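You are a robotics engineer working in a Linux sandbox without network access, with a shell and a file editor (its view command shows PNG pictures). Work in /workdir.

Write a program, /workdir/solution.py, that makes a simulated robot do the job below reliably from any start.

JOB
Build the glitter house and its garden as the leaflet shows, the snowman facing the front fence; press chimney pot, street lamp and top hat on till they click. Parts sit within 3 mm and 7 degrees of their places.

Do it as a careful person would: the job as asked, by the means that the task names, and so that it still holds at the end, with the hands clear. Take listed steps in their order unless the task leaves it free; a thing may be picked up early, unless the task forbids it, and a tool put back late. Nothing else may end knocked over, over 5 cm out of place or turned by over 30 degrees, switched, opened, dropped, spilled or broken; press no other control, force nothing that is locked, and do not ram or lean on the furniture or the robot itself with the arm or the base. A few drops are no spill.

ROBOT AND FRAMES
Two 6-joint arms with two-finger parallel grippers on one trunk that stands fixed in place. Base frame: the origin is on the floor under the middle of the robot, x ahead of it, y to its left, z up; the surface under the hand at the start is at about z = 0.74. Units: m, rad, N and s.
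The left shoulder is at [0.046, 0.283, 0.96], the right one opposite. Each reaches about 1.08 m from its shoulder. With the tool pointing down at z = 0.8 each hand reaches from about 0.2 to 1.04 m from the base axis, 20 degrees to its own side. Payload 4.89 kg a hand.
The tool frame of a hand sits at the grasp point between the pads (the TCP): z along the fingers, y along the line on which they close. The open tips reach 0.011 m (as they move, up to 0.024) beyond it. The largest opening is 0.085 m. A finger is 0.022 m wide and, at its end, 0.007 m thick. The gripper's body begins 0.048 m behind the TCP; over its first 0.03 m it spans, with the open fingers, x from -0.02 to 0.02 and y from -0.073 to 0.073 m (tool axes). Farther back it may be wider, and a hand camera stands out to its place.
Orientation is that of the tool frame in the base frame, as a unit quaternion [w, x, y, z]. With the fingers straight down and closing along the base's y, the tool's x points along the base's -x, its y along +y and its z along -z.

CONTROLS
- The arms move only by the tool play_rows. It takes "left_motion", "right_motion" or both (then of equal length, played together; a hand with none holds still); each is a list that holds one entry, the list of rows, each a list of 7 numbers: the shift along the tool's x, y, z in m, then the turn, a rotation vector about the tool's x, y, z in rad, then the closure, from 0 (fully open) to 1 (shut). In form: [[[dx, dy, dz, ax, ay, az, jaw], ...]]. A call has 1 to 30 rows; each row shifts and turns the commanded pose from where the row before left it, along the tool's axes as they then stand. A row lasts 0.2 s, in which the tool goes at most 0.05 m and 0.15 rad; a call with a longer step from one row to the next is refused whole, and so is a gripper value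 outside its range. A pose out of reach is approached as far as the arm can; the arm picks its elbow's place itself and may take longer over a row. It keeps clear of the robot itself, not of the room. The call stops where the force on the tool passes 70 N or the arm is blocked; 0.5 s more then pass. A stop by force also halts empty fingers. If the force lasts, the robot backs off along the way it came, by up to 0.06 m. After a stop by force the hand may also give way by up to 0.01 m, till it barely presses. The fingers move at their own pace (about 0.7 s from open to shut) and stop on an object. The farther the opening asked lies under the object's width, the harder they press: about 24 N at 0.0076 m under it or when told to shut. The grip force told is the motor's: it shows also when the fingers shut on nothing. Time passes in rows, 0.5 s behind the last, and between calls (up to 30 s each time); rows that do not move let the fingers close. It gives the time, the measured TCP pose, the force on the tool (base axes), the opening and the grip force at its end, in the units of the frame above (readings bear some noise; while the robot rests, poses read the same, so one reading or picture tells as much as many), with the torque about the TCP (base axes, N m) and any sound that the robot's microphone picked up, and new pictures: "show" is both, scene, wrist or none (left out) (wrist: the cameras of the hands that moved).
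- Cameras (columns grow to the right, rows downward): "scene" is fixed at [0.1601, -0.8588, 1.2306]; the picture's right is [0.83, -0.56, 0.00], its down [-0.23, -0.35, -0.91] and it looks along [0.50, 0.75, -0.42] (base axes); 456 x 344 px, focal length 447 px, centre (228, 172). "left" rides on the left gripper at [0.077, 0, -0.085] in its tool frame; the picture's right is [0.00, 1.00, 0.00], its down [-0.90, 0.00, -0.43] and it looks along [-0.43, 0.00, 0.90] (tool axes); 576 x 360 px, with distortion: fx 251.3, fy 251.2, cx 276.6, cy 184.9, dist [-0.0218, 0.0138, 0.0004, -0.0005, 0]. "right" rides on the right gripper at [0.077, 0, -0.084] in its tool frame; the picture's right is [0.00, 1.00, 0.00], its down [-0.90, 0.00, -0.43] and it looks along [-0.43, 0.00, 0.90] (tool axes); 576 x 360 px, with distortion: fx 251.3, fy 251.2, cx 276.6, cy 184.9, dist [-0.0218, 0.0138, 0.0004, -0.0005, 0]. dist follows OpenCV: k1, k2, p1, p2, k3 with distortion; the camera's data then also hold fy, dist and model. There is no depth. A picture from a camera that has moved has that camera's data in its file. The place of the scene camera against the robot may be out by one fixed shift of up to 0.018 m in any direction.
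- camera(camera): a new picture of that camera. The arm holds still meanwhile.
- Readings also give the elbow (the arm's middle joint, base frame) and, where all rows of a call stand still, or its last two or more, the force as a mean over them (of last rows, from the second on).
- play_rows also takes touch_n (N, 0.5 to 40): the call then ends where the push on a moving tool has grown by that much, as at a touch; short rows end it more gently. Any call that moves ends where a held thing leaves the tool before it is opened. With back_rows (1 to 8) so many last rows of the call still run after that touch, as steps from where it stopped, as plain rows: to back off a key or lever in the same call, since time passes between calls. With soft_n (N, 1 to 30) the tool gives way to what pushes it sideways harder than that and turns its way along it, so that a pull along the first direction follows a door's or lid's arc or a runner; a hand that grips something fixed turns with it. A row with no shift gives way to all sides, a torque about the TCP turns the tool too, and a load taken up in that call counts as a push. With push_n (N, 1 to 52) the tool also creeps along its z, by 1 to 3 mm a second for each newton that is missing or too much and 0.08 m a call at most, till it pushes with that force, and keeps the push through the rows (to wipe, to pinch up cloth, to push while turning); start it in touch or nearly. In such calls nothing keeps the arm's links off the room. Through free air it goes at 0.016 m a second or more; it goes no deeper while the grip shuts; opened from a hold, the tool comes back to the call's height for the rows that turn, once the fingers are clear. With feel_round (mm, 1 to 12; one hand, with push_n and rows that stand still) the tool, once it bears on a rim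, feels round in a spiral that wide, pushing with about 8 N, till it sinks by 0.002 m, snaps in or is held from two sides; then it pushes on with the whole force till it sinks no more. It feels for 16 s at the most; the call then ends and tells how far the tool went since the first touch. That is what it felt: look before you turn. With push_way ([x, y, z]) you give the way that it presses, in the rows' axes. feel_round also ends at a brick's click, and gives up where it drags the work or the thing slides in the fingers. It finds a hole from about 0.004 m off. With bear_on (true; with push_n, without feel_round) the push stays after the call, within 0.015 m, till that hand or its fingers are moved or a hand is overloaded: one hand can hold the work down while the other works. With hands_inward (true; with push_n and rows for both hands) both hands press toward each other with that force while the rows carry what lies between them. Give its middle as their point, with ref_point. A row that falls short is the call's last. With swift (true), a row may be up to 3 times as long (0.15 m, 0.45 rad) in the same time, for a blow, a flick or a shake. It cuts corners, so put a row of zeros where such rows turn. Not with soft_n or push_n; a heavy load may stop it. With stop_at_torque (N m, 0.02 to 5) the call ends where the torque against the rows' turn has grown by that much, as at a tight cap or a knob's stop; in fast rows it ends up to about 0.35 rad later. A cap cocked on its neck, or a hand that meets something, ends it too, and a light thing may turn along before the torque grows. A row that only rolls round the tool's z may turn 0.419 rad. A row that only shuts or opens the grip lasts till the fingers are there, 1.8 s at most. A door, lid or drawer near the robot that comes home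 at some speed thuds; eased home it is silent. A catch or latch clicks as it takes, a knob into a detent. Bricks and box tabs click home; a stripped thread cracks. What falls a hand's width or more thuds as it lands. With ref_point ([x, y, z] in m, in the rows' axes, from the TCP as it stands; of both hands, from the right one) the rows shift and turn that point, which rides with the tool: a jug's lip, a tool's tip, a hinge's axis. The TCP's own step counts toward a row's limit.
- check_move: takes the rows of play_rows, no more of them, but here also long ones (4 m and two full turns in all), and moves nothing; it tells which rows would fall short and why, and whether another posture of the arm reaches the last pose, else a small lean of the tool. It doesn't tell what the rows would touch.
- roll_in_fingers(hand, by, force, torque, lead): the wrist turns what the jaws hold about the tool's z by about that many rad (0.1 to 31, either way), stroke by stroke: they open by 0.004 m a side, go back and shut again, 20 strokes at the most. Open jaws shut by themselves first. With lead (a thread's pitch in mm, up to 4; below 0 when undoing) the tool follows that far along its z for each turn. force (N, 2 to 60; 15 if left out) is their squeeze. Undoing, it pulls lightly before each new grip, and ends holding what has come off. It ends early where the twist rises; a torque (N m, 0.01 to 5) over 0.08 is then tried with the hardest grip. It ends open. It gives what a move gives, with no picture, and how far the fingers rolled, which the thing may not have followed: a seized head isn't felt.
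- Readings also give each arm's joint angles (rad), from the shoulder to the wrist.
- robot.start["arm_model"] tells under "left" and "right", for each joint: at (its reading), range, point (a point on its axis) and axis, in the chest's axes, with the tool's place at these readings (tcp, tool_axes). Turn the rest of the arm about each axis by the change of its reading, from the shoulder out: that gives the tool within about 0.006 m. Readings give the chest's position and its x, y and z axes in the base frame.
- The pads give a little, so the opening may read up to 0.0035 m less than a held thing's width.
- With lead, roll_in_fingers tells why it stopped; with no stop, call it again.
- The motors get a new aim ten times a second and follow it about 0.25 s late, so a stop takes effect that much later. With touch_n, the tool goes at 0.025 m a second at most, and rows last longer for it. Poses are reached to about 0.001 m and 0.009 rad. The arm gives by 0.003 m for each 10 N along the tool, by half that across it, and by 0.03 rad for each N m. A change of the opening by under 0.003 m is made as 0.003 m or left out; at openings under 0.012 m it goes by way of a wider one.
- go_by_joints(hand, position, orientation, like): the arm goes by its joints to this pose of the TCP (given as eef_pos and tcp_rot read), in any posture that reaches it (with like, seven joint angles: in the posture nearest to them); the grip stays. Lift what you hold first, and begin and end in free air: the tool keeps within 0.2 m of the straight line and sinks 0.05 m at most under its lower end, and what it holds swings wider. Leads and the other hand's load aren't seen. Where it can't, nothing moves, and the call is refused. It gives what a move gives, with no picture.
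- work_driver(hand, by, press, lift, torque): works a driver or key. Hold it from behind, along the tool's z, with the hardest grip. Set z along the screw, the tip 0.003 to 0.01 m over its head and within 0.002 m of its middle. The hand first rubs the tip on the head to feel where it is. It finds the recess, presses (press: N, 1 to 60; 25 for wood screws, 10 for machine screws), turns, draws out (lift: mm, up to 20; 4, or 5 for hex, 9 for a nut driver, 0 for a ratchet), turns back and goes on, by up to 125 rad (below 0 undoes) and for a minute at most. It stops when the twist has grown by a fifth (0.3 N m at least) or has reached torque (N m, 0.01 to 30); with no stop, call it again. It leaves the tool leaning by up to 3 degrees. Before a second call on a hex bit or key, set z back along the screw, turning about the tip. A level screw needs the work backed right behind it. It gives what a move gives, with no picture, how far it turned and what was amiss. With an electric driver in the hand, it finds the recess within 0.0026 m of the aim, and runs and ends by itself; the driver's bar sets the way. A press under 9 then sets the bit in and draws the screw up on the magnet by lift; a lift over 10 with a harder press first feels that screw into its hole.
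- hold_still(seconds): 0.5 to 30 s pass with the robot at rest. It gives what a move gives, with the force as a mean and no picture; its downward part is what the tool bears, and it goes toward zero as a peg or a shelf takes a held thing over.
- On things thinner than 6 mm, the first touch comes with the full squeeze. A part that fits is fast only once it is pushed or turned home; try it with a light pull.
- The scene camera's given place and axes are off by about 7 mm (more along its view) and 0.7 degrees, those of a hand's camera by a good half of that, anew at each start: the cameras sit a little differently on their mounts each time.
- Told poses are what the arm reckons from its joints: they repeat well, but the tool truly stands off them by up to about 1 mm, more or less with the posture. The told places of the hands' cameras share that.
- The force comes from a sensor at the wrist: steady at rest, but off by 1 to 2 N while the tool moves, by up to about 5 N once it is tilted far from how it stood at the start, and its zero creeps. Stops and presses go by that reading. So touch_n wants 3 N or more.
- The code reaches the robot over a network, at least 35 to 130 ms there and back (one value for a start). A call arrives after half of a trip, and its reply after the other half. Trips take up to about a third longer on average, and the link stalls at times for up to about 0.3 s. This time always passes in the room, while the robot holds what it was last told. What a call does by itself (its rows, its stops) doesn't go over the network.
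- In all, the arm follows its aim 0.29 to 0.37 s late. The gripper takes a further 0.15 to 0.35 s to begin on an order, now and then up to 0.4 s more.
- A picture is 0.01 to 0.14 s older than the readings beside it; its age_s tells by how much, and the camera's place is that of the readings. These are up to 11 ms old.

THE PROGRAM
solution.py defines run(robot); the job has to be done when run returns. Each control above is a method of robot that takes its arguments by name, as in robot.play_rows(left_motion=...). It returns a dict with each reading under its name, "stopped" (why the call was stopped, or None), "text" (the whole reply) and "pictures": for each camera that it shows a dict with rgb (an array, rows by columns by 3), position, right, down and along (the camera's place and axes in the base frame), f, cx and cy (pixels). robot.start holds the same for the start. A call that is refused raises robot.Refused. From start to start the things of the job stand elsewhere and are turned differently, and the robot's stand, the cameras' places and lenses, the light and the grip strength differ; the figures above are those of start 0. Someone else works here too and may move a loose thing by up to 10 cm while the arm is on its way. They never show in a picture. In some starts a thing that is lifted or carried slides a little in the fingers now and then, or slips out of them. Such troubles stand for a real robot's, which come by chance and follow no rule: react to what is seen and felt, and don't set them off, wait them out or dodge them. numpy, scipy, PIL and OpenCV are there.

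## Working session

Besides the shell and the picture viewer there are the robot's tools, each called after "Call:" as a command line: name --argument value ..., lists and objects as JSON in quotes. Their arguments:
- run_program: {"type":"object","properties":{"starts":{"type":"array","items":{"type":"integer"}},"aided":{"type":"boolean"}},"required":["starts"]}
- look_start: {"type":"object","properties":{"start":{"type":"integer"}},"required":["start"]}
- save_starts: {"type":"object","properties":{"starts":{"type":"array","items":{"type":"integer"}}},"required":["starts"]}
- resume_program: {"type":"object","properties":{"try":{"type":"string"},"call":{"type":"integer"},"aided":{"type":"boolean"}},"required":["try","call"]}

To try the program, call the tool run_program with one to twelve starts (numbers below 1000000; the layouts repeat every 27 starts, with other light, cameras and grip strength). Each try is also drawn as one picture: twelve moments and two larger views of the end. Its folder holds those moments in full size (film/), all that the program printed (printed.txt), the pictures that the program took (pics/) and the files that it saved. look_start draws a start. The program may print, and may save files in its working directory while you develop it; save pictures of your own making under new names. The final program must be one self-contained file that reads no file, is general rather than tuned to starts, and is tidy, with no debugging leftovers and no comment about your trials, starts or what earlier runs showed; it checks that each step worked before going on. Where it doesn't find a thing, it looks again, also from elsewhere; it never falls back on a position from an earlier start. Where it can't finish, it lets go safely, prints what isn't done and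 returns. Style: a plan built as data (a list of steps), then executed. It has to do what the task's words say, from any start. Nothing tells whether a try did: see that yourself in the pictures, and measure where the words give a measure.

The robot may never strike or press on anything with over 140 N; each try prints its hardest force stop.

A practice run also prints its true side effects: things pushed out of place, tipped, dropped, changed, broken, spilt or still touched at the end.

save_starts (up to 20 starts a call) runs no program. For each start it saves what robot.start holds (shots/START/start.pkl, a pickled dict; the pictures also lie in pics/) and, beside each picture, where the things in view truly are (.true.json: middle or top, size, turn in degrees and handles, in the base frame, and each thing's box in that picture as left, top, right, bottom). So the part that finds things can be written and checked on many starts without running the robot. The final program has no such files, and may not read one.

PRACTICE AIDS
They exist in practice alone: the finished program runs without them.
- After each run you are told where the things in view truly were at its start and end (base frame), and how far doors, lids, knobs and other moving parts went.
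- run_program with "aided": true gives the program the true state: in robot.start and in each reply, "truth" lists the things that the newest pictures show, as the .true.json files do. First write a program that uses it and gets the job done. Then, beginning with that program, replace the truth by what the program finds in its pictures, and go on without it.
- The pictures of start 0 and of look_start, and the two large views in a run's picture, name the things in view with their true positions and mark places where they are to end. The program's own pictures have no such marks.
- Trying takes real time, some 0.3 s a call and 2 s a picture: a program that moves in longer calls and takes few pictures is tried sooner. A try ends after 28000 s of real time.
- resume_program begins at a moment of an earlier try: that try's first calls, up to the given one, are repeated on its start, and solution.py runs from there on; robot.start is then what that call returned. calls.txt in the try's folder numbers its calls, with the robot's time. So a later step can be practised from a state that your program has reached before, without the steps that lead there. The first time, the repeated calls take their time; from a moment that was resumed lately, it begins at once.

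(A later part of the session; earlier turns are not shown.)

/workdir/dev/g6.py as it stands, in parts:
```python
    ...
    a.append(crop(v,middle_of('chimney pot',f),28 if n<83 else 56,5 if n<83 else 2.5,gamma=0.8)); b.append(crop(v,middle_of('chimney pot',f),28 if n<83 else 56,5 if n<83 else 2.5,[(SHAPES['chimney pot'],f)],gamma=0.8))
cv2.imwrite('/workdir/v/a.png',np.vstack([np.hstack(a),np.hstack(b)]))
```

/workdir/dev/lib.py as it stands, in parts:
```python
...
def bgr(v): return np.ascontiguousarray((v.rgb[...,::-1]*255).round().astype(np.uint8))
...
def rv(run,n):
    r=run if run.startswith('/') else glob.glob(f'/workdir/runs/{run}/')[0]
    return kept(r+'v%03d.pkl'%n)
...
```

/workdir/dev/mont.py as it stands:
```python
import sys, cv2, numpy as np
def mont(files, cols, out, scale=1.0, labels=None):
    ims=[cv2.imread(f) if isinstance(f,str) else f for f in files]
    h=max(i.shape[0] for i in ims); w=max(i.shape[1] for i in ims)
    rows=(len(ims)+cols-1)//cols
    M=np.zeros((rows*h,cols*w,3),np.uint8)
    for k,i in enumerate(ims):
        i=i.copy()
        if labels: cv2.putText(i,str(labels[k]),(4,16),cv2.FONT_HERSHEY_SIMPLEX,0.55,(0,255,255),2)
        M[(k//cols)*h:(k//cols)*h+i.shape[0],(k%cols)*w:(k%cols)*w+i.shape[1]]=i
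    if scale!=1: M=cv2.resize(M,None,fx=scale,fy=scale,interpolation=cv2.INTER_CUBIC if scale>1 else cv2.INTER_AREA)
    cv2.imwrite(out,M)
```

Call:
run_program --starts '[0,1,5,6,7,10,13,14,15,17,18,19]' --aided true

```text
start 0: the program ran to its end; ended at 1538 s after 843 calls; force stops 0; side effects: none; picture: runs/027_start0/film.png
truly, at the start (base frame, m): side wall middle [0.736, 0.205, 0.778], turned -90.0 degrees; side wall middle [0.666, 0.205, 0.778], turned -90.0 degrees; back gable middle [0.736, 0.112, 0.798], turned -90.0 degrees; door gable middle [0.666, 0.112, 0.798], turned -90.0 degrees; garden gate middle [0.596, 0.112, 0.772], turned -90.0 degrees; picket fence middle [0.596, 0.205, 0.769], turned -90.0 degrees; picket fence middle [0.596, 0.29, 0.769], turned -90.0 degrees; picket fence middle [0.666, 0.29, 0.769], turned -90.0 degrees; picket fence middle [0.736, 0.29, 0.769], turned -90.0 degrees; small glitter tree middle [0.534, -0.44, 0.777], turned -29.0 degrees; small glitter tree middle [0.733, -0.536, 0.768], turned -26.0 degrees; tall glitter tree middle [0.792, -0.415, 0.767], turned -75.0 degrees; battery tea light middle [0.604, -0.28, 0.769], turned 149.0 degrees; glitter roof middle [0.708, -0.322, 0.788], turned -90.0 degrees; snowman middle [0.601, -0.36, 0.778], turned -90.0 degrees; chimney pot middle [0.773, -0.374, 0.748], turned 173.0 degrees
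truly, at the end (base frame, m): side wall middle [0.702, -0.094, 0.782], turned 0.0 degrees; side wall middle [0.701, 0.002, 0.765], turned 2.0 degrees; back gable middle [0.731, -0.06, 0.802], turned -90.0 degrees; door gable middle [0.672, -0.061, 0.806], turned -91.0 degrees; garden gate middle [0.596, 0.112, 0.772], turned -90.0 degrees; picket fence middle [0.596, 0.205, 0.769], turned -90.0 degrees; picket fence middle [0.596, 0.29, 0.769], turned -90.0 degrees; picket fence middle [0.666, 0.29, 0.769], turned -90.0 degrees; picket fence middle [0.736, 0.29, 0.769], turned -90.0 degrees; small glitter tree middle [0.534, -0.44, 0.777], turned -29.0 degrees; small glitter tree middle [0.733, -0.536, 0.768], turned -26.0 degrees; tall glitter tree middle [0.792, -0.417, 0.767], turned -73.0 degrees; battery tea light middle [0.702, -0.06, 0.773], turned 155.0 degrees; glitter roof middle [0.702, -0.064, 0.854], turned 101.0 degrees; snowman middle [0.601, -0.36, 0.778], turned -90.0 degrees; chimney pot middle [0.773, -0.374, 0.748], turned 173.0 degrees
left wall: the part left the left hand
roof: it found no way in
roof: it found no way in
roof: it is not where it was last seen
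Stopped: the roof would not go into its place
Not done: roof, chimney pot, tall tree, back tree, left tree, street lamp, snowman, top hat, gate, right fence, middle fence, left fence, side fence

start 1: the program ran to its end; ended at 1564 s after 720 calls; force stops 0; side effects: none; picture: runs/027_start1/film.png
truly, at the start (base frame, m): side wall middle [0.636, 0.355, 0.778], turned -90.0 degrees; side wall middle [0.566, 0.355, 0.778], turned -90.0 degrees; back gable middle [0.636, 0.262, 0.798], turned -90.0 degrees; door gable middle [0.566, 0.262, 0.798], turned -90.0 degrees; garden gate middle [0.496, 0.262, 0.772], turned -90.0 degrees; picket fence middle [0.496, 0.355, 0.769], turned -90.0 degrees; picket fence middle [0.496, 0.44, 0.769], turned -90.0 degrees; picket fence middle [0.566, 0.44, 0.769], turned -90.0 degrees; picket fence middle [0.636, 0.44, 0.769], turned -90.0 degrees; small glitter tree middle [0.433, -0.303, 0.777], turned -97.0 degrees; small glitter tree middle [0.459, -0.459, 0.754], turned -147.0 degrees; tall glitter tree middle [0.632, -0.333, 0.783], turned -142.0 degrees; battery tea light middle [0.474, -0.154, 0.769], turned -100.0 degrees; glitter roof middle [0.608, -0.172, 0.788], turned -90.0 degrees; snowman middle [0.501, -0.21, 0.778], turned -90.0 degrees; chimney pot middle [0.441, -0.262, 0.757], turned -30.0 degrees
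truly, at the end (base frame, m): side wall middle [0.602, 0.055, 0.782], turned 0.0 degrees; back gable middle [0.631, 0.089, 0.802], turned -90.0 degrees; door gable middle [0.572, 0.089, 0.802], turned -90.0 degrees; garden gate middle [0.497, 0.089, 0.776], turned 90.0 degrees; picket fence middle [0.497, -0.024, 0.773], turned -90.0 degrees; picket fence middle [0.498, 0.035, 0.773], turned -90.0 degrees; picket fence middle [0.498, 0.143, 0.773], turned 90.0 degrees; picket fence middle [0.533, -0.068, 0.773], turned 180.0 degrees; small glitter tree middle [0.625, -0.051, 0.781], turned -61.0 degrees; small glitter tree middle [0.558, 0.155, 0.781], turned -95.0 degrees; tall glitter tree middle [0.625, 0.009, 0.787], turned -112.0 degrees; glitter roof middle [0.603, 0.089, 0.842], turned 90.0 degrees; snowman middle [0.558, -0.017, 0.782], turned -91.0 degrees; chimney pot middle [0.603, 0.089, 0.882], turned -72.0 degrees; street lamp middle [0.533, 0.045, 0.799], turned -161.0 degrees; top hat middle [0.558, -0.017, 0.813], turned 58.0 degrees
tall tree: the part left the right hand
The house and its garden are built.

start 5: the program ran to its end; ended at 1511 s after 665 calls; force stops 0; side effects: none; picture: runs/027_start5/film.png
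truly, at the start (base frame, m): side wall middle [0.736, 0.355, 0.778], turned -90.0 degrees; side wall middle [0.666, 0.355, 0.778], turned -90.0 degrees; back gable middle [0.736, 0.262, 0.798], turned -90.0 degrees; door gable middle [0.666, 0.262, 0.798], turned -90.0 degrees; garden gate middle [0.596, 0.262, 0.772], turned -90.0 degrees; picket fence middle [0.596, 0.355, 0.769], turned -90.0 degrees; picket fence middle [0.596, 0.44, 0.769], turned -90.0 degrees; picket fence middle [0.666, 0.44, 0.769], turned -90.0 degrees; picket fence middle [0.736, 0.44, 0.769], turned -90.0 degrees; small glitter tree middle [0.666, -0.28, 0.777], turned -90.0 degrees; small glitter tree middle [0.538, -0.237, 0.777], turned -73.0 degrees; tall glitter tree middle [0.625, -0.353, 0.783], turned 48.0 degrees; battery tea light middle [0.566, -0.153, 0.769], turned -54.0 degrees; glitter roof middle [0.708, -0.172, 0.788], turned -90.0 degrees; snowman middle [0.601, -0.21, 0.778], turned -90.0 degrees; chimney pot middle [0.638, -0.217, 0.757], turned 23.0 degrees
truly, at the end (base frame, m): side wall middle [0.701, 0.054, 0.782], turned 0.0 degrees; back gable middle [0.731, 0.089, 0.802], turned -90.0 degrees; door gable middle [0.671, 0.089, 0.802], turned -90.0 degrees; garden gate middle [0.597, 0.089, 0.776], turned 90.0 degrees; picket fence middle [0.597, -0.024, 0.773], turned -90.0 degrees; picket fence middle [0.597, 0.143, 0.773], turned 90.0 degrees; picket fence middle [0.597, 0.035, 0.773], turned 90.0 degrees; picket fence middle [0.633, -0.068, 0.773], turned 180.0 degrees; small glitter tree middle [0.725, -0.051, 0.781], turned -52.0 degrees; small glitter tree middle [0.657, 0.155, 0.781], turned -135.0 degrees; tall glitter tree middle [0.725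, 0.009, 0.787], turned 135.0 degrees; glitter roof middle [0.701, 0.089, 0.842], turned -90.0 degrees; snowman middle [0.657, -0.017, 0.782], turned -91.0 degrees; chimney pot middle [0.701, 0.089, 0.882], turned 21.0 degrees; street lamp middle [0.633, 0.045, 0.799], turned 154.0 degrees; top hat middle [0.657, -0.017, 0.813], turned -83.0 degrees
tall tree: the part left the right hand
The house and its garden are built.

start 6: the program ran to its end; ended at 1580 s after 687 calls; force stops 0; side effects: none; picture: runs/027_start6/film.png
truly, at the start (base frame, m): side wall middle [0.636, 0.255, 0.778], turned -90.0 degrees; side wall middle [0.566, 0.255, 0.778], turned -90.0 degrees; back gable middle [0.636, 0.162, 0.798], turned -90.0 degrees; door gable middle [0.566, 0.162, 0.798], turned -90.0 degrees; garden gate middle [0.496, 0.162, 0.772], turned -90.0 degrees; picket fence middle [0.496, 0.255, 0.769], turned -90.0 degrees; picket fence middle [0.496, 0.34, 0.769], turned -90.0 degrees; picket fence middle [0.566, 0.34, 0.769], turned -90.0 degrees; picket fence middle [0.636, 0.34, 0.769], turned -90.0 degrees; small glitter tree middle [0.531, -0.455, 0.762], turned 164.0 degrees; small glitter tree middle [0.444, -0.147, 0.777], turned 179.0 degrees; tall glitter tree middle [0.651, -0.421, 0.783], turned 154.0 degrees; battery tea light middle [0.523, -0.247, 0.769], turned 93.0 degrees; glitter roof middle [0.608, -0.272, 0.788], turned -90.0 degrees; snowman middle [0.501, -0.31, 0.778], turned -90.0 degrees; chimney pot middle [0.419, -0.274, 0.748], turned 83.0 degrees
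truly, at the end (base frame, m): side wall middle [0.601, -0.045, 0.782], turned 0.0 degrees; side wall middle [0.601, 0.024, 0.782], turned 0.0 degrees; back gable middle [0.631, -0.01, 0.802], turned -90.0 degrees; door gable middle [0.571, -0.01, 0.802], turned -90.0 degrees; garden gate middle [0.496, 0.162, 0.772], turned -90.0 degrees; picket fence middle [0.496, 0.255, 0.769], turned -90.0 degrees; picket fence middle [0.496, 0.34, 0.769], turned -90.0 degrees; picket fence middle [0.566, 0.34, 0.769], turned -90.0 degrees; picket fence middle [0.636, 0.34, 0.769], turned -90.0 degrees; small glitter tree middle [0.557, 0.055, 0.781], turned -150.0 degrees; small glitter tree middle [0.625, -0.15, 0.781], turned -132.0 degrees; tall glitter tree middle [0.625, -0.09, 0.787], turned -117.0 degrees; battery tea light middle [0.6, -0.01, 0.773], turned 71.0 degrees; glitter roof middle [0.601, -0.01, 0.842], turned 90.0 degrees; snowman middle [0.557, -0.117, 0.782], turned -91.0 degrees; chimney pot middle [0.601, -0.01, 0.882], turned 80.0 degrees
top hat: the part left the right hand
top hat: there is no room to take it
top hat: there is no room to take it
top hat: there is no room to take it
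top hat: there is no room to take it
top hat: there is no room to take it
top hat: there is no room to take it
top hat: there is no room to take it
top hat: there is no room to take it
top hat: there is no room to take it
top hat: there is no room to take it
top hat: there is no room to take it
Stopped: the top hat would not go into its place
Not done: top hat, gate, right fence, middle fence, left fence, side fence

start 7: the program ran to its end; ended at 2265 s after 978 calls; force stops 0; side effects: none; picture: runs/027_start7/film.png
truly, at the start (base frame, m): side wall middle [0.686, 0.205, 0.778], turned -90.0 degrees; side wall middle [0.616, 0.205, 0.778], turned -90.0 degrees; back gable middle [0.686, 0.112, 0.798], turned -90.0 degrees; door gable middle [0.616, 0.112, 0.798], turned -90.0 degrees; garden gate middle [0.546, 0.112, 0.772], turned -90.0 degrees; picket fence middle [0.546, 0.205, 0.769], turned -90.0 degrees; picket fence middle [0.546, 0.29, 0.769], turned -90.0 degrees; picket fence middle [0.616, 0.29, 0.769], turned -90.0 degrees; picket fence middle [0.686, 0.29, 0.769], turned -90.0 degrees; small glitter tree middle [0.498, -0.338, 0.777], turned -15.0 degrees; small glitter tree middle [0.482, -0.489, 0.777], turned 0.0 degrees; tall glitter tree middle [0.686, -0.43, 0.783], turned -90.0 degrees; battery tea light middle [0.551, -0.292, 0.769], turned -90.0 degrees; glitter roof middle [0.658, -0.322, 0.788], turned -90.0 degrees; snowman middle [0.557, -0.346, 0.778], turned -177.0 degrees; chimney pot middle [0.517, -0.438, 0.757], turned -117.0 degrees
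truly, at the end (base frame, m): side wall middle [0.651, -0.095, 0.782], turned 0.0 degrees; side wall middle [0.651, -0.026, 0.782], turned 0.0 degrees; back gable middle [0.681, -0.061, 0.802], turned -90.0 degrees; door gable middle [0.621, -0.061, 0.802], turned -90.0 degrees; garden gate middle [0.546, 0.112, 0.772], turned -90.0 degrees; picket fence middle [0.546, 0.205, 0.769], turned -90.0 degrees; picket fence middle [0.546, 0.29, 0.769], turned -90.0 degrees; picket fence middle [0.616, 0.29, 0.769], turned -90.0 degrees; picket fence middle [0.686, 0.29, 0.769], turned -90.0 degrees; small glitter tree middle [0.607, 0.005, 0.781], turned -74.0 degrees; small glitter tree middle [0.674, -0.2, 0.781], turned 47.0 degrees; tall glitter tree middle [0.674, -0.141, 0.787], turned 4.0 degrees; battery tea light middle [0.65, -0.061, 0.773], turned -44.0 degrees; glitter roof middle [0.651, -0.061, 0.842], turned -90.0 degrees; snowman middle [0.606, -0.166, 0.782], turned -90.0 degrees; chimney pot middle [0.651, -0.061, 0.882], turned -115.0 degrees
top hat: there is no room to take it
top hat: there is no room to take it
top hat: there is no room to take it
top hat: there is no room to take it
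top hat: there is no room to take it
top hat: there is no room to take it
top hat: there is no room to take it
top hat: there is no room to take it
top hat: there is no room to take it
top hat: there is no room to take it
top hat: there is no room to take it
top hat: there is no room to take it
Stopped: the top hat would not go into its place
Not done: top hat, gate, right fence, middle fence, left fence, side fence

start 10: the program ran to its end; ended at 1405 s after 609 calls; force stops 0; side effects: none; picture: runs/027_start10/film.png
truly, at the start (base frame, m): side wall middle [0.636, 0.355, 0.778], turned -90.0 degrees; side wall middle [0.566, 0.355, 0.778], turned -90.0 degrees; back gable middle [0.636, 0.262, 0.798], turned -90.0 degrees; door gable middle [0.566, 0.262, 0.798], turned -90.0 degrees; garden gate middle [0.496, 0.262, 0.772], turned -90.0 degrees; picket fence middle [0.496, 0.355, 0.769], turned -90.0 degrees; picket fence middle [0.496, 0.44, 0.769], turned -90.0 degrees; picket fence middle [0.566, 0.44, 0.769], turned -90.0 degrees; picket fence middle [0.636, 0.44, 0.769], turned -90.0 degrees; small glitter tree middle [0.438, -0.216, 0.777], turned -57.0 degrees; small glitter tree middle [0.43, -0.278, 0.777], turned -76.0 degrees; tall glitter tree middle [0.637, -0.356, 0.783], turned -96.0 degrees; battery tea light middle [0.452, -0.118, 0.769], turned 177.0 degrees; glitter roof middle [0.608, -0.172, 0.788], turned -90.0 degrees; snowman middle [0.503, -0.244, 0.778], turned -107.0 degrees; chimney pot middle [0.442, -0.374, 0.757], turned -90.0 degrees
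truly, at the end (base frame, m): side wall middle [0.601, 0.056, 0.782], turned 0.0 degrees; side wall middle [0.601, 0.124, 0.782], turned 0.0 degrees; back gable middle [0.63, 0.09, 0.802], turned -90.0 degrees; door gable middle [0.571, 0.09, 0.802], turned -90.0 degrees; garden gate middle [0.496, 0.262, 0.772], turned -90.0 degrees; picket fence middle [0.496, 0.355, 0.769], turned -90.0 degrees; picket fence middle [0.496, 0.44, 0.769], turned -90.0 degrees; picket fence middle [0.566, 0.44, 0.769], turned -90.0 degrees; picket fence middle [0.636, 0.44, 0.769], turned -90.0 degrees; small glitter tree middle [0.557, 0.156, 0.781], turned -119.0 degrees; small glitter tree middle [0.625, -0.05, 0.781], turned -60.0 degrees; tall glitter tree middle [0.625, 0.01, 0.787], turned -8.0 degrees; battery tea light middle [0.601, 0.09, 0.773], turned -180.0 degrees; glitter roof middle [0.601, 0.09, 0.842], turned 90.0 degrees; snowman middle [0.557, -0.016, 0.782], turned -90.0 degrees; chimney pot middle [0.601, 0.09, 0.882], turned -88.0 degrees
right wall: the part left the left hand
top hat: there is no room to take it
top hat: there is no room to take it
top hat: there is no room to take it
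top hat: there is no room to take it
top hat: there is no room to take it
top hat: there is no room to take it
top hat: there is no room to take it
top hat: there is no room to take it
top hat: there is no room to take it
top hat: there is no room to take it
top hat: there is no room to take it
top hat: there is no room to take it
Stopped: the top hat would not go into its place
Not done: top hat, gate, right fence, middle fence, left fence, side fence

start 13: the program ran to its end; ended at 1505 s after 697 calls; force stops 0; side effects: none; picture: runs/027_start13/film.png
truly, at the start (base frame, m): side wall middle [0.636, 0.305, 0.778], turned -90.0 degrees; side wall middle [0.566, 0.305, 0.778], turned -90.0 degrees; back gable middle [0.636, 0.212, 0.798], turned -90.0 degrees; door gable middle [0.566, 0.212, 0.798], turned -90.0 degrees; garden gate middle [0.496, 0.212, 0.772], turned -90.0 degrees; picket fence middle [0.496, 0.305, 0.769], turned -90.0 degrees; picket fence middle [0.496, 0.39, 0.769], turned -90.0 degrees; picket fence middle [0.566, 0.39, 0.769], turned -90.0 degrees; picket fence middle [0.636, 0.39, 0.769], turned -90.0 degrees; small glitter tree middle [0.474, -0.419, 0.777], turned 59.0 degrees; small glitter tree middle [0.528, -0.407, 0.777], turned -84.0 degrees; tall glitter tree middle [0.636, -0.33, 0.783], turned -90.0 degrees; battery tea light middle [0.455, -0.197, 0.769], turned -173.0 degrees; glitter roof middle [0.608, -0.222, 0.788], turned -90.0 degrees; snowman middle [0.509, -0.272, 0.778], turned 52.0 degrees; chimney pot middle [0.451, -0.342, 0.757], turned 26.0 degrees
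truly, at the end (base frame, m): side wall middle [0.6, 0.005, 0.782], turned 0.0 degrees; back gable middle [0.63, 0.039, 0.802], turned -90.0 degrees; door gable middle [0.571, 0.039, 0.802], turned -90.0 degrees; garden gate middle [0.496, 0.039, 0.776], turned -90.0 degrees; picket fence middle [0.497, -0.074, 0.773], turned 90.0 degrees; picket fence middle [0.496, -0.015, 0.773], turned -90.0 degrees; picket fence middle [0.497, 0.093, 0.773], turned 90.0 degrees; picket fence middle [0.533, -0.118, 0.773], turned -180.0 degrees; small glitter tree middle [0.557, 0.105, 0.781], turned 12.0 degrees; small glitter tree middle [0.624, -0.101, 0.781], turned -43.0 degrees; tall glitter tree middle [0.624, -0.041, 0.787], turned -10.0 degrees; glitter roof middle [0.6, 0.039, 0.842], turned 90.0 degrees; snowman middle [0.557, -0.067, 0.782], turned -90.0 degrees; chimney pot middle [0.6, 0.039, 0.882], turned 25.0 degrees; street lamp middle [0.533, -0.005, 0.799], turned 175.0 degrees; top hat middle [0.557, -0.067, 0.813], turned 141.0 degrees
door gable: it has been moved
back gable: it has been moved
back gable: it has been moved
The house and its garden are built.

start 14: the program ran to its end; ended at 1004 s after 352 calls; force stops 0; side effects: none; picture: runs/027_start14/film.png
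truly, at the start (base frame, m): side wall middle [0.736, 0.305, 0.778], turned -90.0 degrees; side wall middle [0.666, 0.305, 0.778], turned -90.0 degrees; back gable middle [0.736, 0.212, 0.798], turned -90.0 degrees; door gable middle [0.666, 0.212, 0.798], turned -90.0 degrees; garden gate middle [0.596, 0.212, 0.772], turned -90.0 degrees; picket fence middle [0.596, 0.305, 0.769], turned -90.0 degrees; picket fence middle [0.596, 0.39, 0.769], turned -90.0 degrees; picket fence middle [0.666, 0.39, 0.769], turned -90.0 degrees; picket fence middle [0.736, 0.39, 0.769], turned -90.0 degrees; small glitter tree middle [0.543, -0.179, 0.777], turned -173.0 degrees; small glitter tree middle [0.612, -0.376, 0.777], turned -121.0 degrees; tall glitter tree middle [0.736, -0.33, 0.783], turned -90.0 degrees; battery tea light middle [0.618, -0.176, 0.769], turned 26.0 degrees; glitter roof middle [0.708, -0.222, 0.788], turned -90.0 degrees; snowman middle [0.601, -0.26, 0.778], turned -90.0 degrees; chimney pot middle [0.763, -0.418, 0.757], turned -146.0 degrees
truly, at the end (base frame, m): side wall middle [0.736, 0.305, 0.778], turned -90.0 degrees; side wall middle [0.666, 0.305, 0.778], turned -90.0 degrees; back gable middle [0.736, 0.212, 0.798], turned -90.0 degrees; door gable middle [0.666, 0.212, 0.798], turned -90.0 degrees; garden gate middle [0.596, 0.212, 0.772], turned -90.0 degrees; picket fence middle [0.596, 0.305, 0.769], turned -90.0 degrees; picket fence middle [0.596, 0.39, 0.769], turned -90.0 degrees; picket fence middle [0.666, 0.39, 0.769], turned -90.0 degrees; picket fence middle [0.736, 0.39, 0.769], turned -90.0 degrees; small glitter tree middle [0.543, -0.179, 0.777], turned -173.0 degrees; small glitter tree middle [0.612, -0.376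, 0.777], turned -121.0 degrees; tall glitter tree middle [0.736, -0.33, 0.783], turned -90.0 degrees; battery tea light middle [0.639, -0.171, 0.764], turned -6.0 degrees; glitter roof middle [0.708, -0.222, 0.788], turned -90.0 degrees; snowman middle [0.601, -0.26, 0.778], turned -90.0 degrees; chimney pot middle [0.763, -0.418, 0.757], turned -146.0 degrees
tea light: the part left the right hand
tea light: it is not where it was last seen
tea light: the right hand cannot reach its goal
tea light: it is not where it was last seen
tea light: it is not where it was last seen
tea light: it is not where it was last seen
tea light: it is not where it was last seen
tea light: it is not where it was last seen
tea light: it is not where it was last seen
tea light: it is not where it was last seen
tea light: it is not where it was last seen
tea light: it is not where it was last seen
Stopped: the tea light would not go into its place
Not done: tea light, right wall, left wall, door gable, back gable, roof, chimney pot, tall tree, back tree, left tree, street lamp, snowman, top hat, gate, right fence, middle fence, left fence, side fence

start 15: the program ran to its end; ended at 1493 s after 648 calls; force stops 0; side effects: none; picture: runs/027_start15/film.png
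truly, at the start (base frame, m): side wall middle [0.636, 0.405, 0.778], turned -90.0 degrees; side wall middle [0.566, 0.405, 0.778], turned -90.0 degrees; back gable middle [0.636, 0.312, 0.798], turned -90.0 degrees; door gable middle [0.566, 0.312, 0.798], turned -90.0 degrees; garden gate middle [0.496, 0.312, 0.772], turned -90.0 degrees; picket fence middle [0.496, 0.405, 0.769], turned -90.0 degrees; picket fence middle [0.496, 0.49, 0.769], turned -90.0 degrees; picket fence middle [0.566, 0.49, 0.769], turned -90.0 degrees; picket fence middle [0.636, 0.49, 0.769], turned -90.0 degrees; small glitter tree middle [0.444, -0.109, 0.777], turned -122.0 degrees; small glitter tree middle [0.432, -0.018, 0.777], turned 109.0 degrees; tall glitter tree middle [0.471, -0.299, 0.783], turned -109.0 degrees; battery tea light middle [0.501, -0.092, 0.769], turned -90.0 degrees; glitter roof middle [0.608, -0.122, 0.788], turned -90.0 degrees; snowman middle [0.501, -0.16, 0.778], turned -90.0 degrees; chimney pot middle [0.43, -0.216, 0.757], turned 17.0 degrees
truly, at the end (base frame, m): side wall middle [0.601, 0.105, 0.782], turned 0.0 degrees; back gable middle [0.631, 0.14, 0.802], turned -90.0 degrees; door gable middle [0.571, 0.14, 0.802], turned -90.0 degrees; garden gate middle [0.496, 0.14, 0.776], turned -90.0 degrees; picket fence middle [0.497, 0.193, 0.773], turned -90.0 degrees; picket fence middle [0.497, 0.026, 0.773], turned 90.0 degrees; picket fence middle [0.496, 0.086, 0.773], turned 90.0 degrees; picket fence middle [0.532, -0.017, 0.773], turned 180.0 degrees; small glitter tree middle [0.556, 0.206, 0.781], turned 173.0 degrees; small glitter tree middle [0.625, 0.0, 0.781], turned 159.0 degrees; tall glitter tree middle [0.624, 0.06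, 0.787], turned -16.0 degrees; glitter roof middle [0.601, 0.14, 0.842], turned 90.0 degrees; snowman middle [0.557, 0.034, 0.782], turned -90.0 degrees; chimney pot middle [0.601, 0.14, 0.882], turned 47.0 degrees; street lamp middle [0.532, 0.096, 0.799], turned 122.0 degrees; top hat middle [0.557, 0.034, 0.813], turned 24.0 degrees
The house and its garden are built.

start 17: the program did not end by itself; ended at 400 s after 166 calls; force stops 0; side effects: house side1 is still touched; picture: runs/027_start17/film.png
truly, at the start (base frame, m): side wall middle [0.686, 0.255, 0.778], turned -90.0 degrees; side wall middle [0.616, 0.255, 0.778], turned -90.0 degrees; back gable middle [0.686, 0.162, 0.798], turned -90.0 degrees; door gable middle [0.616, 0.162, 0.798], turned -90.0 degrees; garden gate middle [0.546, 0.162, 0.772], turned -90.0 degrees; picket fence middle [0.546, 0.255, 0.769], turned -90.0 degrees; picket fence middle [0.546, 0.34, 0.769], turned -90.0 degrees; picket fence middle [0.616, 0.34, 0.769], turned -90.0 degrees; picket fence middle [0.686, 0.34, 0.769], turned -90.0 degrees; small glitter tree middle [0.564, -0.455, 0.762], turned 8.0 degrees; small glitter tree middle [0.488, -0.171, 0.777], turned 133.0 degrees; tall glitter tree middle [0.617, -0.446, 0.783], turned -107.0 degrees; battery tea light middle [0.574, -0.263, 0.769], turned -89.0 degrees; glitter roof middle [0.658, -0.272, 0.788], turned -90.0 degrees; snowman middle [0.551, -0.31, 0.778], turned -90.0 degrees; chimney pot middle [0.692, -0.414, 0.757], turned -94.0 degrees
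truly, at the end (base frame, m): side wall middle [0.651, -0.045, 0.782], turned 0.0 degrees; side wall middle [0.653, 0.024, 0.819], turned 0.0 degrees; back gable middle [0.686, 0.162, 0.798], turned -90.0 degrees; door gable middle [0.616, 0.162, 0.798], turned -90.0 degrees; garden gate middle [0.546, 0.162, 0.772], turned -90.0 degrees; picket fence middle [0.546, 0.255, 0.769], turned -90.0 degrees; picket fence middle [0.546, 0.34, 0.769], turned -90.0 degrees; picket fence middle [0.616, 0.34, 0.769], turned -90.0 degrees; picket fence middle [0.686, 0.34, 0.769], turned -90.0 degrees; small glitter tree middle [0.564, -0.456, 0.763], turned 8.0 degrees; small glitter tree middle [0.488, -0.171, 0.777], turned 133.0 degrees; tall glitter tree middle [0.617, -0.446, 0.783], turned -107.0 degrees; battery tea light middle [0.652, -0.01, 0.773], turned -108.0 degrees; glitter roof middle [0.658, -0.272, 0.788], turned -90.0 degrees; snowman middle [0.551, -0.31, 0.778], turned -90.0 degrees; chimney pot middle [0.692, -0.414, 0.757], turned -94.0 degrees

start 18: the program ran to its end; ended at 1563 s after 706 calls; force stops 0; side effects: none; picture: runs/027_start18/film.png
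truly, at the start (base frame, m): side wall middle [0.736, 0.255, 0.778], turned -90.0 degrees; side wall middle [0.666, 0.255, 0.778], turned -90.0 degrees; back gable middle [0.736, 0.162, 0.798], turned -90.0 degrees; door gable middle [0.666, 0.162, 0.798], turned -90.0 degrees; garden gate middle [0.596, 0.162, 0.772], turned -90.0 degrees; picket fence middle [0.596, 0.255, 0.769], turned -90.0 degrees; picket fence middle [0.596, 0.34, 0.769], turned -90.0 degrees; picket fence middle [0.666, 0.34, 0.769], turned -90.0 degrees; picket fence middle [0.736, 0.34, 0.769], turned -90.0 degrees; small glitter tree middle [0.547, -0.389, 0.777], turned -112.0 degrees; small glitter tree middle [0.594, -0.55, 0.753], turned 157.0 degrees; tall glitter tree middle [0.736, -0.38, 0.783], turned -90.0 degrees; battery tea light middle [0.601, -0.242, 0.769], turned -90.0 degrees; glitter roof middle [0.708, -0.272, 0.788], turned -90.0 degrees; snowman middle [0.601, -0.31, 0.778], turned -90.0 degrees; chimney pot middle [0.692, -0.445, 0.757], turned -143.0 degrees
truly, at the end (base frame, m): side wall middle [0.701, -0.045, 0.782], turned 0.0 degrees; back gable middle [0.732, -0.01, 0.802], turned -90.0 degrees; door gable middle [0.672, -0.01, 0.802], turned -90.0 degrees; garden gate middle [0.597, -0.01, 0.776], turned -91.0 degrees; picket fence middle [0.597, -0.123, 0.773], turned -90.0 degrees; picket fence middle [0.598, 0.044, 0.773], turned -90.0 degrees; picket fence middle [0.597, -0.064, 0.773], turned 89.0 degrees; picket fence middle [0.633, -0.167, 0.773], turned 0.0 degrees; small glitter tree middle [0.725, -0.15, 0.781], turned -71.0 degrees; small glitter tree middle [0.658, 0.056, 0.781], turned -90.0 degrees; tall glitter tree middle [0.725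, -0.09, 0.787], turned -4.0 degrees; glitter roof middle [0.702, -0.01, 0.842], turned 90.0 degrees; snowman middle [0.657, -0.116, 0.782], turned -90.0 degrees; chimney pot middle [0.702, -0.01, 0.882], turned -142.0 degrees; street lamp middle [0.633, -0.054, 0.799], turned -105.0 degrees; top hat middle [0.657, -0.116, 0.813], turned -178.0 degrees
The house and its garden are built.

start 19: the program ran to its end; ended at 1737 s after 788 calls; force stops 0; side effects: none; picture: runs/027_start19/film.png
truly, at the start (base frame, m): side wall middle [0.736, 0.405, 0.778], turned -90.0 degrees; side wall middle [0.666, 0.405, 0.778], turned -90.0 degrees; back gable middle [0.736, 0.312, 0.798], turned -90.0 degrees; door gable middle [0.666, 0.312, 0.798], turned -90.0 degrees; garden gate middle [0.596, 0.312, 0.772], turned -90.0 degrees; picket fence middle [0.596, 0.405, 0.769], turned -90.0 degrees; picket fence middle [0.596, 0.49, 0.769], turned -90.0 degrees; picket fence middle [0.666, 0.49, 0.769], turned -90.0 degrees; picket fence middle [0.736, 0.49, 0.769], turned -90.0 degrees; small glitter tree middle [0.621, -0.286, 0.777], turned 78.0 degrees; small glitter tree middle [0.546, -0.21, 0.777], turned 160.0 degrees; tall glitter tree middle [0.736, -0.23, 0.783], turned -90.0 degrees; battery tea light middle [0.564, -0.093, 0.769], turned -44.0 degrees; glitter roof middle [0.708, -0.122, 0.788], turned -90.0 degrees; snowman middle [0.6, -0.186, 0.778], turned 45.0 degrees; chimney pot middle [0.713, -0.321, 0.757], turned -141.0 degrees
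truly, at the end (base frame, m): side wall middle [0.7, 0.106, 0.782], turned 0.0 degrees; back gable middle [0.73, 0.141, 0.802], turned -90.0 degrees; door gable middle [0.67, 0.141, 0.802], turned -90.0 degrees; garden gate middle [0.597, 0.141, 0.776], turned 90.0 degrees; picket fence middle [0.597, 0.027, 0.773], turned -90.0 degrees; picket fence middle [0.597, 0.086, 0.773], turned 91.0 degrees; picket fence middle [0.597, 0.194, 0.773], turned 90.0 degrees; picket fence middle [0.633, -0.017, 0.773], turned 0.0 degrees; small glitter tree middle [0.657, 0.207, 0.781], turned 30.0 degrees; small glitter tree middle [0.725, 0.0, 0.781], turned -151.0 degrees; tall glitter tree middle [0.725, 0.061, 0.787], turned -149.0 degrees; glitter roof middle [0.7, 0.141, 0.842], turned 90.0 degrees; snowman middle [0.656, 0.035, 0.782], turned -90.0 degrees; chimney pot middle [0.7, 0.141, 0.882], turned -140.0 degrees; street lamp middle [0.633, 0.096, 0.799], turned 156.0 degrees; top hat middle [0.656, 0.035, 0.813], turned -97.0 degrees
tall tree: the part left the right hand
street lamp: the fingers closed to 16 mm
street lamp: the fingers closed to 16 mm
street lamp: the fingers closed to 16 mm
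street lamp: the fingers closed to 16 mm
The house and its garden are built.
```

```bash
cd /workdir; python3 dev/sum.py 027 | cut -c1-330; echo; tail -12 runs/027_start17/log.txt | cut -c1-200; cat runs/027_start17/printed.txt | tail; tail -3 runs/027_start17/calls.txt; ls runs/027_start17 | grep -v -E "^[vh][0-9]"
```

```text
027_start0 [843 1538 2212] tea light:1se,sc0.35 | left wall:2mv,1se,1P | door gable:sc0.31 | roof:11mv,2se,71to,5P,2N INSP
027_start1 [720 1564 2058] tall tree:2mv,1se,1P | street lamp:5to INSP
027_start5 [665 1511 1946] tall tree:1se,1P | snowman:2mv INSP
027_start6 [687 1580 1915] chimney pot:5to | street lamp:7to | top hat:1P,NOSNAP | snowman:5se,1P,3N | snowman:1P | snowman:1P | snowman:1P | snowman:1P | snowman:1P | snowman:1P | snowman:1P | snowman:1P | snowman:1P | snowman:3P INSP
027_start7 [978 2265 2493] init:7N | tea light:8se,5N | roof:8se,6N | chimney pot:7se,6N | tall tree:8se,5N | back tree:1se | top hat:1P,NOSNAP | snowman:1P | snowman:1P | snowman:1P | snowman:1P | snowman:1P | snowman:1P | snowman:1P,sc0.33 | snowman:1P | snowman:1P | snowman:1P | snowman:3P INSP
027_start10 [609 1405 1712] right wall:2mv,1se,1P | top hat:1se,1P,NOSNAP | snowman:1P | snowman:1P,sc0.37 | snowman:1P | snowman:1P,sc0.37 | snowman:1P,sc0.34 | snowman:1P | snowman:1P | snowman:1P | snowman:1P | snowman:1P | snowman:3P INSP
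027_start13 [697 1505 1868] door gable:2mv,1P | back gable:3mv,2P | street lamp:2mv INSP
027_start14 [352 1004 1249] tea light:50se,14P,15N INSP
027_start15 [648 1493 1859] roof:1se INSP
027_start17 [163 392 573]  INSP
027_start18 [706 1563 1980] init:2N | street lamp:2mv INSP
027_start19 [788 1737 2217] tall tree:3mv,1se,1P | street lamp:5mv,4P | top hat:6to | right fence:sc0.35 INSP

[128 319 466] inhand v39 side wall 0.64 moved [ 0.3 -0.  -0.2] | prior err [0.7 0.2 1.4] tilt 0.3/0.0 yaw -0.2 | fit err [1.  0.1 1.2] tilt 0.4/0.0 yaw -0.2
[131 325 476]   touch [ 0.  -0.2  9. ] [ 0.  -0.7  0.1]
[132 326 479]   push 8 [-0.1 -0.3  8.9] [-2.5  0.3  8.1]
[133 330 490]   stopped stopped in row 5 (left hand): it sank and bears again, or is held from two sides; the commanded pose is now the measured one
[134 331 493]   push 10 feel_round [-1.1  0.3  0. ] [ 0.1 -0.1  0.8]
[141 348 510] close v40 right wall 0.67 [40.2 -4.9 -9. ] t0 y90 err [ 2.4 -0.2  1.2] tilt 0.0/0.0 yaw 0.2
[141 348 510] == STEP left wall
[148 366 528] close v43 left wall 0.62 [  5.3 295.2 -13. ] t0 y0 err [ 1.6 -0.2  1.2] tilt 0.0/0.0 yaw 0.2
[150 366 529] move 0.3 take 0.1 lean 0 open 23 leave 0.1 lean 0 open 21 to [40.  64.5 -9. ] t0 y90
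[158 384 552]   touch [ -0.5   0.3 -10.7] [-0.5 -0.8  0.8]
[161 388 565]   touch [-0.1 -0.2 -7.5] [ 0.1 -0.3  0.2]
[163 392 573] picked gap 4.8 f 35
164 394.1 s play_rows
165 397.5 s play_rows
166 399.6 s play_rows
calls.txt
film
film.png
log.txt
pics
printed.txt
solution.py
state_left_wall.pkl
state_right_wall.pkl
state_tea_light.pkl
```

```bash
cd /workdir; sed -n '/STEP left wall/,/STEP roof/p' runs/027_start0/log.txt | cut -c1-190
```

```text
[151 373 567] == STEP left wall
[158 390 584] close v49 left wall 0.51 [  5.1 294.8 -13. ] t0 y0 err [1.2 0.5 1. ] tilt 0.0/0.0 yaw -0.1
[160 390 585] move 0.3 take 0.1 lean 0 open 23 leave 0.1 lean 0 open 21 to [40.  64.5 -9. ] t0 y90
[168 409 606]   touch [-0.5 -0.4 -6.6] [-0.1 -0.5 -0.3]
[171 413 616]   touch [ 0.4  0.6 -3.5] [-0.6 -0.8  1.2]
[173 416 624] picked gap 4.7 f 22
[174 417 627]   stopped stopped in row 5 (left hand): the held thing left the tool; the commanded pose is now the measured one
[175 418 629]   MOVEFAIL [  0.3  -0.6 -49.6] 1.7075472925031877e-06 [ 0.4 -0.7 -0.3] [  4.9 294.8 156.5] t180 y90
[175 418 629] PRINT left wall: the part left the left hand
[185 441 651] search v53 left wall 0.61 [  4.6 295.2 -13. ] t0 y-0
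[191 461 669] close v57 left wall 0.56 [  4.9 295.3 -13. ] t0 y0 err [1.  0.9 1. ] tilt 0.0/0.0 yaw -0.1
[193 461 670] move 0.3 take 0.1 lean 0 open 23 leave 0.1 lean 0 open 21 to [40.  64.5 -9. ] t0 y90
[199 473 682] picked gap 4.7 f 22
[203 481 691] inhand v60 side wall 0.57 moved [0.2 0.3 0.6] | prior err [-0.4  0.3  1. ] tilt 0.4/0.0 yaw -0.5 | fit err [-0.2  0.6  1.7] tilt 7.6/0.0 yaw -0.6
[206 488 700]   touch [-1.  -0.1  7.3] [-0.5 -0.3  0. ]
[207 489 703]   push 8 [-1.1 -0.2  7.2] [-2.5  0.5  7. ]
[208 499 727]   stopped stopped in row 5 (left hand): it sank and bears again, or is held from two sides; the commanded pose is now the measured one
[209 500 730]   push 10 feel_round [-1.6  1.   2. ] [ 0.4 -1.7 -0.7]
[216 515 743] close v61 left wall 0.68 [41.2 65.2 -7.7] t5 y90 err [ 1.2  1.2 -0.8] tilt 5.2/5.0 yaw -0.1
[216 515 743] == STEP door gable
[223 532 757] close v64 door gable 0.64 [  5.1 201.9 -13. ] t0 y-0 err [1.  0.5 0.5] tilt 0.0/0.0 yaw -0.1
[225 532 759] move 0.3 take 0.1 lean 0 open 23 leave 0.2 lean 0 open 21 to [10. 30. -9.] t0 y0
[232 552 777] picked gap 4.7 f 21
[237 558 787] inhand v67 door gable 0.69 moved [ 0.2 -0.4 -1.5] | prior err [ 0.5  2.8 -0.9] tilt 0.2/12.0 yaw -0.3 | fit err [ 0.7  2.4 -2.4] tilt 15.8/12.0 yaw -0.3
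[238 562 798]   free [-3.8 -0.5 11. ] [-0.3  0.   4.9]
[246 570 817]   touch [-0.   0.1 11. ] [ 0.1 -0.5 -0.1]
[247 571 821]   push 8 [ 0.3  0.2 11.1] [-0.8  0.   7.8]
[248 577 836]   stopped stopped in row 5 (left hand): it sank and bears again, or is held from two sides; the commanded pose is now the measured one
[249 578 839]   push 10 feel_round [0.6 2.  1.6] [0.5 0.  0.2]
[256 594 856] close v68 door gable 0.31 [ 7.1 29.  -5.6] t4 y-1 err [-1.   3.5 -0.2] tilt 4.3/39.0 yaw -0.9
[256 594 856] == STEP back gable
[263 611 871] close v71 back gable 0.56 [ 75.5 201.9 -13. ] t0 y0 err [1.4 0.4 0.5] tilt 0.0/0.0 yaw -0.1
[265 611 873] move 0.3 take 0.1 lean 0 open 23 leave 0.2 lean 0 open 21 to [70. 30. -9.] t0 y0
[273 631 894]   touch [-0.  -0.4 -8.9] [-3.7  0.1  0.4]
[275 634 903] picked gap 4.7 f 21
[279 640 911] inhand v74 back gable 0.47 moved [  0.2  -0.1 -16.5] | prior err [-0.3  0.5  0.6] tilt 0.3/0.0 yaw 0.0 | fit err [ -0.1   0.4 -15.9] tilt 0.3/0.0 yaw -0.1
[280 644 916]   free [ 3.9 -0.1 12.1] [ 0.6 -0.8 -0.1]
[284 648 926]   touch [0.3 0.2 7.9] [ 0.6 -0.6 -0.4]
[285 650 931]   push 8 [0.5 0.1 0.1] [-1.4  1.3  9. ]
[293 665 949] close v75 back gable 0.66 [70.6 30.  -9. ] t0 y-0 err [0.2 0.5 0.5] tilt 0.0/0.0 yaw -0.1
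[293 665 949] == STEP roof
```

```bash
cd /workdir; dmesg 2>/dev/null | tail -3; cat /sys/fs/cgroup/memory.events /sys/fs/cgroup/memory.peak /sys/fs/cgroup/memory.max 2>/dev/null; for s in 6 7 10; do echo "--- $s"; grep -E "top hat" runs/027_start$s/log.txt | cut -c1-150 | head -9; done; echo; grep -E "search|NONE" runs/027_start7/log.txt | cut -c1-120 | head -34
```

```text
--- 6
[23 47 210] search v6 top hat 0.76 [  71.8 -459.3  -12.1] t103 y124
[500 1111 1455] == STEP top hat
[506 1125 1467] close v117 top hat 0.75 [  72.3 -459.5  -10. ] t104 y122 -
[519 1149 1491] PRINT top hat: the part left the right hand
[529 1172 1513] search v121 top hat 0.37 [ 135.2 -167.5   -4.6] t144 y-100
[534 1185 1526] close v125 top hat NONE
[534 1185 1529] search v121 top hat 0.34 [-132.1  -68.8   13.3] t145 y-60
[539 1202 1543] close v127 top hat NONE
[545 1212 1554] search v129 top hat 0.37 [-160.8 -114.1   -6. ] t180 y-179
--- 7
[23 47 218] search v6 top hat 0.32 [-141.4  -24.1   -1.1] t105 y-40
[40 117 275] close v14 top hat NONE
[40 117 277] search v6 top hat 0.30 [-132.4  -35.8    8. ] t105 y-23
[50 145 303] close v18 top hat NONE
[56 155 315] search v20 top hat 0.38 [-161.7 -108.8   -5.4] t144 y-80
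[71 194 351] close v27 top hat NONE
[71 194 353] search v20 top hat 0.38 [-161.7 -108.8   -5.4] t144 y-80
[81 222 378] close v31 top hat NONE
[90 245 400] search v33 top hat 0.25 [ 151.8 -234.6   13.1] t144 y140
--- 10
[23 49 227] search v6 top hat 0.42 [ 135.3 -164.6  -10.3] t105 y-122
[27 87 252] close v10 top hat 0.38 [ 139.  -167.5   -3.8] t146 y-100 -
[454 1036 1343] == STEP top hat
[456 1040 1346] CONTRADICTS v114 top hat
[464 1058 1365] search v115 top hat 0.37 [ 42.9 -17.4  11.9] t105 y-118
[468 1069 1375] close v119 top hat 0.40 [ 40.8 -18.2  12. ] t103 y-116 -
[472 1076 1382] close v121 top hat 0.44 [ 39.3 -18.3  12.1] t101 y-117 -
[472 1076 1384] PRINT top hat: there is no room to take it
[484 1104 1410] close v127 top hat 0.38 [ 37.3 -18.7  12. ] t105 y-114 -

[23 47 83] search v6 roof 0.64 [  47.3 -232.1  -13.1] t0 y-180
[23 47 93] search v6 tall tree 0.74 [  75.1 -339.9  -12.9] t0 y3
[23 47 111] search v6 back tree 0.74 [-128.6 -398.9  -13.3] t0 y-2
[23 47 119] search v6 left tree 0.73 [-112.6 -248.1  -13.4] t0 y2
[23 47 158] search v6 snowman 0.45 [ -53.6 -255.8  -13. ] t0 y-81
[23 47 167] search v6 street lamp 0.65 [  11.1 -451.    -4.9] t89 y-175
[23 47 198] search v6 tea light 0.47 [ -59.6 -202.1  -13.5] t0 y-39
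[23 47 205] search v6 chimney pot 0.43 [ -93.  -348.     3.3] t180 y179
[23 47 218] search v6 top hat 0.32 [-141.4  -24.1   -1.1] t105 y-40
[40 117 275] close v14 top hat NONE
[40 117 277] search v6 top hat 0.30 [-132.4  -35.8    8. ] t105 y-23
[50 145 303] close v18 top hat NONE
[56 155 315] search v20 top hat 0.38 [-161.7 -108.8   -5.4] t144 y-80
[71 194 351] close v27 top hat NONE
[71 194 353] search v20 top hat 0.38 [-161.7 -108.8   -5.4] t144 y-80
[81 222 378] close v31 top hat NONE
[90 245 400] search v33 top hat 0.25 [ 151.8 -234.6   13.1] t144 y140
[94 259 414] close v37 top hat NONE
[94 259 416] search v33 top hat 0.25 [-147.1  165.6  -10.1] t105 y-40
[101 276 432] close v39 top hat NONE
[107 291 447] search v41 top hat 0.34 [-163.1  376.9   -3.8] t145 y-40
[112 305 459] close v44 top hat NONE
[112 305 461] search v41 top hat 0.00 None
[131 350 508] search v50 door gable 0.70 [  4.8 201.9 -13. ] t0 y0
[131 350 508] search v50 back gable 0.67 [ 74.8 201.8 -13. ] t0 y0
[131 350 509] search v50 right wall 0.61 [ 74.9 294.8 -13. ] t0 y0
[131 350 510] search v50 left wall 0.60 [  4.8 295.2 -13. ] t0 y0
[131 350 511] search v50 gate 0.61 [-65.3 202.  -13. ] t0 y0
[131 350 512] search v50 right fence 0.49 [-65.4 295.3 -13. ] t0 y0
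[131 350 513] search v50 middle fence 0.45 [-65.2 380.3 -13. ] t0 y-0
[131 350 514] search v50 left fence 0.44 [  4.9 380.4 -13. ] t0 y-0
[131 350 515] search v50 side fence 0.26 [ 74.9 380.1 -13. ] t0 y-0
[153 419 581] search v59 top hat 0.34 [-136.6  -49.3   12.6] t145 y-100
[168 458 617] close v67 top hat NONE
```

```bash
cd /workdir; sed -n '/STEP tea/,$p' runs/027_start14/log.txt | cut -c1-170 | head -24; sed -n '/STEP top hat/,$p' runs/027_start6/log.txt | cut -c1-170 | head -24
```

```text
[58 177 327] == STEP tea light
[66 199 346] close v25 tea light 0.72 [ -42.9 -186.2  -13. ] t0 y-143 err [-0.4 -0.6 -0.3] tilt 0.0/0.0
[68 199 353] move 0.8 take 0.1 lean 0 open 56 leave 0.1 lean 0 open 54 to [40. 30. -9.] t0 y0
[74 218 367] picked gap 37.7 f 12
[76 221 371]   stopped stopped in row 6 (right hand): the held thing left the tool; the commanded pose is now the measured one
[77 222 372]   MOVEFAIL [-31.3 -82.1  -7.9] 2.6837251662578274 [-0.5  0.1 -0.2] [40.8 30.  76.1] t180 y180
[77 222 372] PRINT tea light: the part left the right hand
[87 243 396] search v29 tea light 0.09 None
[96 271 426] search v33 tea light 0.16 [131.6 118.4  10.4] t60 y-162
[101 288 442] close v37 tea light NONE
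[101 288 446] search v33 tea light 0.00 None
[109 311 479] search v39 tea light 0.13 None
[111 322 490] search v43 tea light 0.20 [ 80.2 371.3   5.9] t32 y-139
[115 330 499] close v44 tea light NONE
[115 330 500] search v43 tea light 0.03 None
[115 330 500] PRINT tea light: it is not where it was last seen
[119 341 513] search v47 tea light 0.19 [ 81.6 369.7  13.9] t58 y-139
[123 348 522] close v48 tea light NONE
[123 348 523] search v47 tea light 0.17 [ 77.2 402.9  16.6] t67 y-140
[124 352 527]   text ['right hand out of reach, approached as far as the arm can: row 1 (row 1: joint 3 at its end (1 is at the shoulder); short by 0.008 m and 0.0 rad)']
[125 353 527]   text ['right hand out of reach, approached as far as the arm can: row 1 (row 1: joint 3 at its end (1 is at the shoulder); short by 0.007 m and 0.0 rad)']
[126 354 528]   text ['right hand out of reach, approached as far as the arm can: row 1 (row 1: joint 3 at its end (1 is at the shoulder); short by 0.006 m and 0.0 rad)']
[126 354 528]   MOVEFAIL [-0.9 -6.2 -0.6] 0.16259115516639697 [-2.   0.2  0.3] [ 60.7 378.3 113.2] t142 y-100
[126 354 528] PRINT tea light: the right hand cannot reach its goal
[500 1111 1455] == STEP top hat
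[506 1125 1467] close v117 top hat 0.75 [  72.3 -459.5  -10. ] t104 y122 -
[508 1125 1471] move 1.6 take 0.5 lean 21 open 34 leave 0.4 lean 15 open 32 to [-109.7 -408.     1.5] t105 y-90
[516 1144 1484] picked gap 16.0 f 32
[518 1148 1490]   stopped stopped in row 11 (right hand): the held thing left the tool; the commanded pose is now the measured one
[519 1149 1491]   MOVEFAIL [ 41.3 -17.3  -4.8] 17.116343925414068 [-0.1  0.5  0.7] [ -95.1 -407.4   65.7] t165 y90
[519 1149 1491] PRINT top hat: the part left the right hand
[519 1149 1491] == STEP snowman
[529 1172 1513] search v121 top hat 0.37 [ 135.2 -167.5   -4.6] t144 y-100
[534 1185 1526] close v125 top hat NONE
[534 1185 1529] search v121 top hat 0.34 [-132.1  -68.8   13.3] t145 y-60
[539 1202 1543] close v127 top hat NONE
[545 1212 1554] search v129 top hat 0.37 [-160.8 -114.1   -6. ] t180 y-179
[550 1227 1567] close v132 top hat NONE
[550 1227 1569] search v129 top hat 0.00 None
[556 1241 1583] search v134 top hat 0.57 [ 55.2 -12.5   6.9] t180 y180
[560 1253 1596] close v137 snowman -1.00 [ -4.5 -76.4  -9.2] t0 y0 err [-1.2  0.5  0.6] tilt 0.0/0.0 yaw 1.0
[566 1266 1610] close v140 top hat 0.46 [ 46.8 -14.7  10.8] t146 y-79 -
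[566 1266 1611] PRINT top hat: there is no room to take it
[566 1266 1611] == STEP snowman
[572 1282 1627] close v143 snowman 0.51 [ -4.6 -76.5  -9.3] t0 y-0 err [-1.3  0.5  0.5] tilt 0.0/0.0 yaw 0.6
[578 1296 1640] close v146 top hat 0.44 [ 45.7 -14.8  13.1] t147 y-79 -
[578 1296 1641] PRINT top hat: there is no room to take it
[578 1296 1641] == STEP snowman
```

```bash
cd /workdir/dev; cat > g10.py <<'E'
from lib import *
a=[]
for R,n in (('027_start7',6),('027_start7',8),('027_start10',6),('027_start10',8),('027_start6',122),('027_start14',30)):
    v=rv(R,n); im=bgr(v).copy(); cv2.putText(im,R[4:]+' v%d'%n,(5,15),0,0.5,(0,255,255),1); a.append(im)
cv2.imwrite('/workdir/v/a.png',np.vstack([np.hstack(a[i:i+2]) for i in (0,2,4)]))
E
./py g10.py
```

```text
(no output)
```

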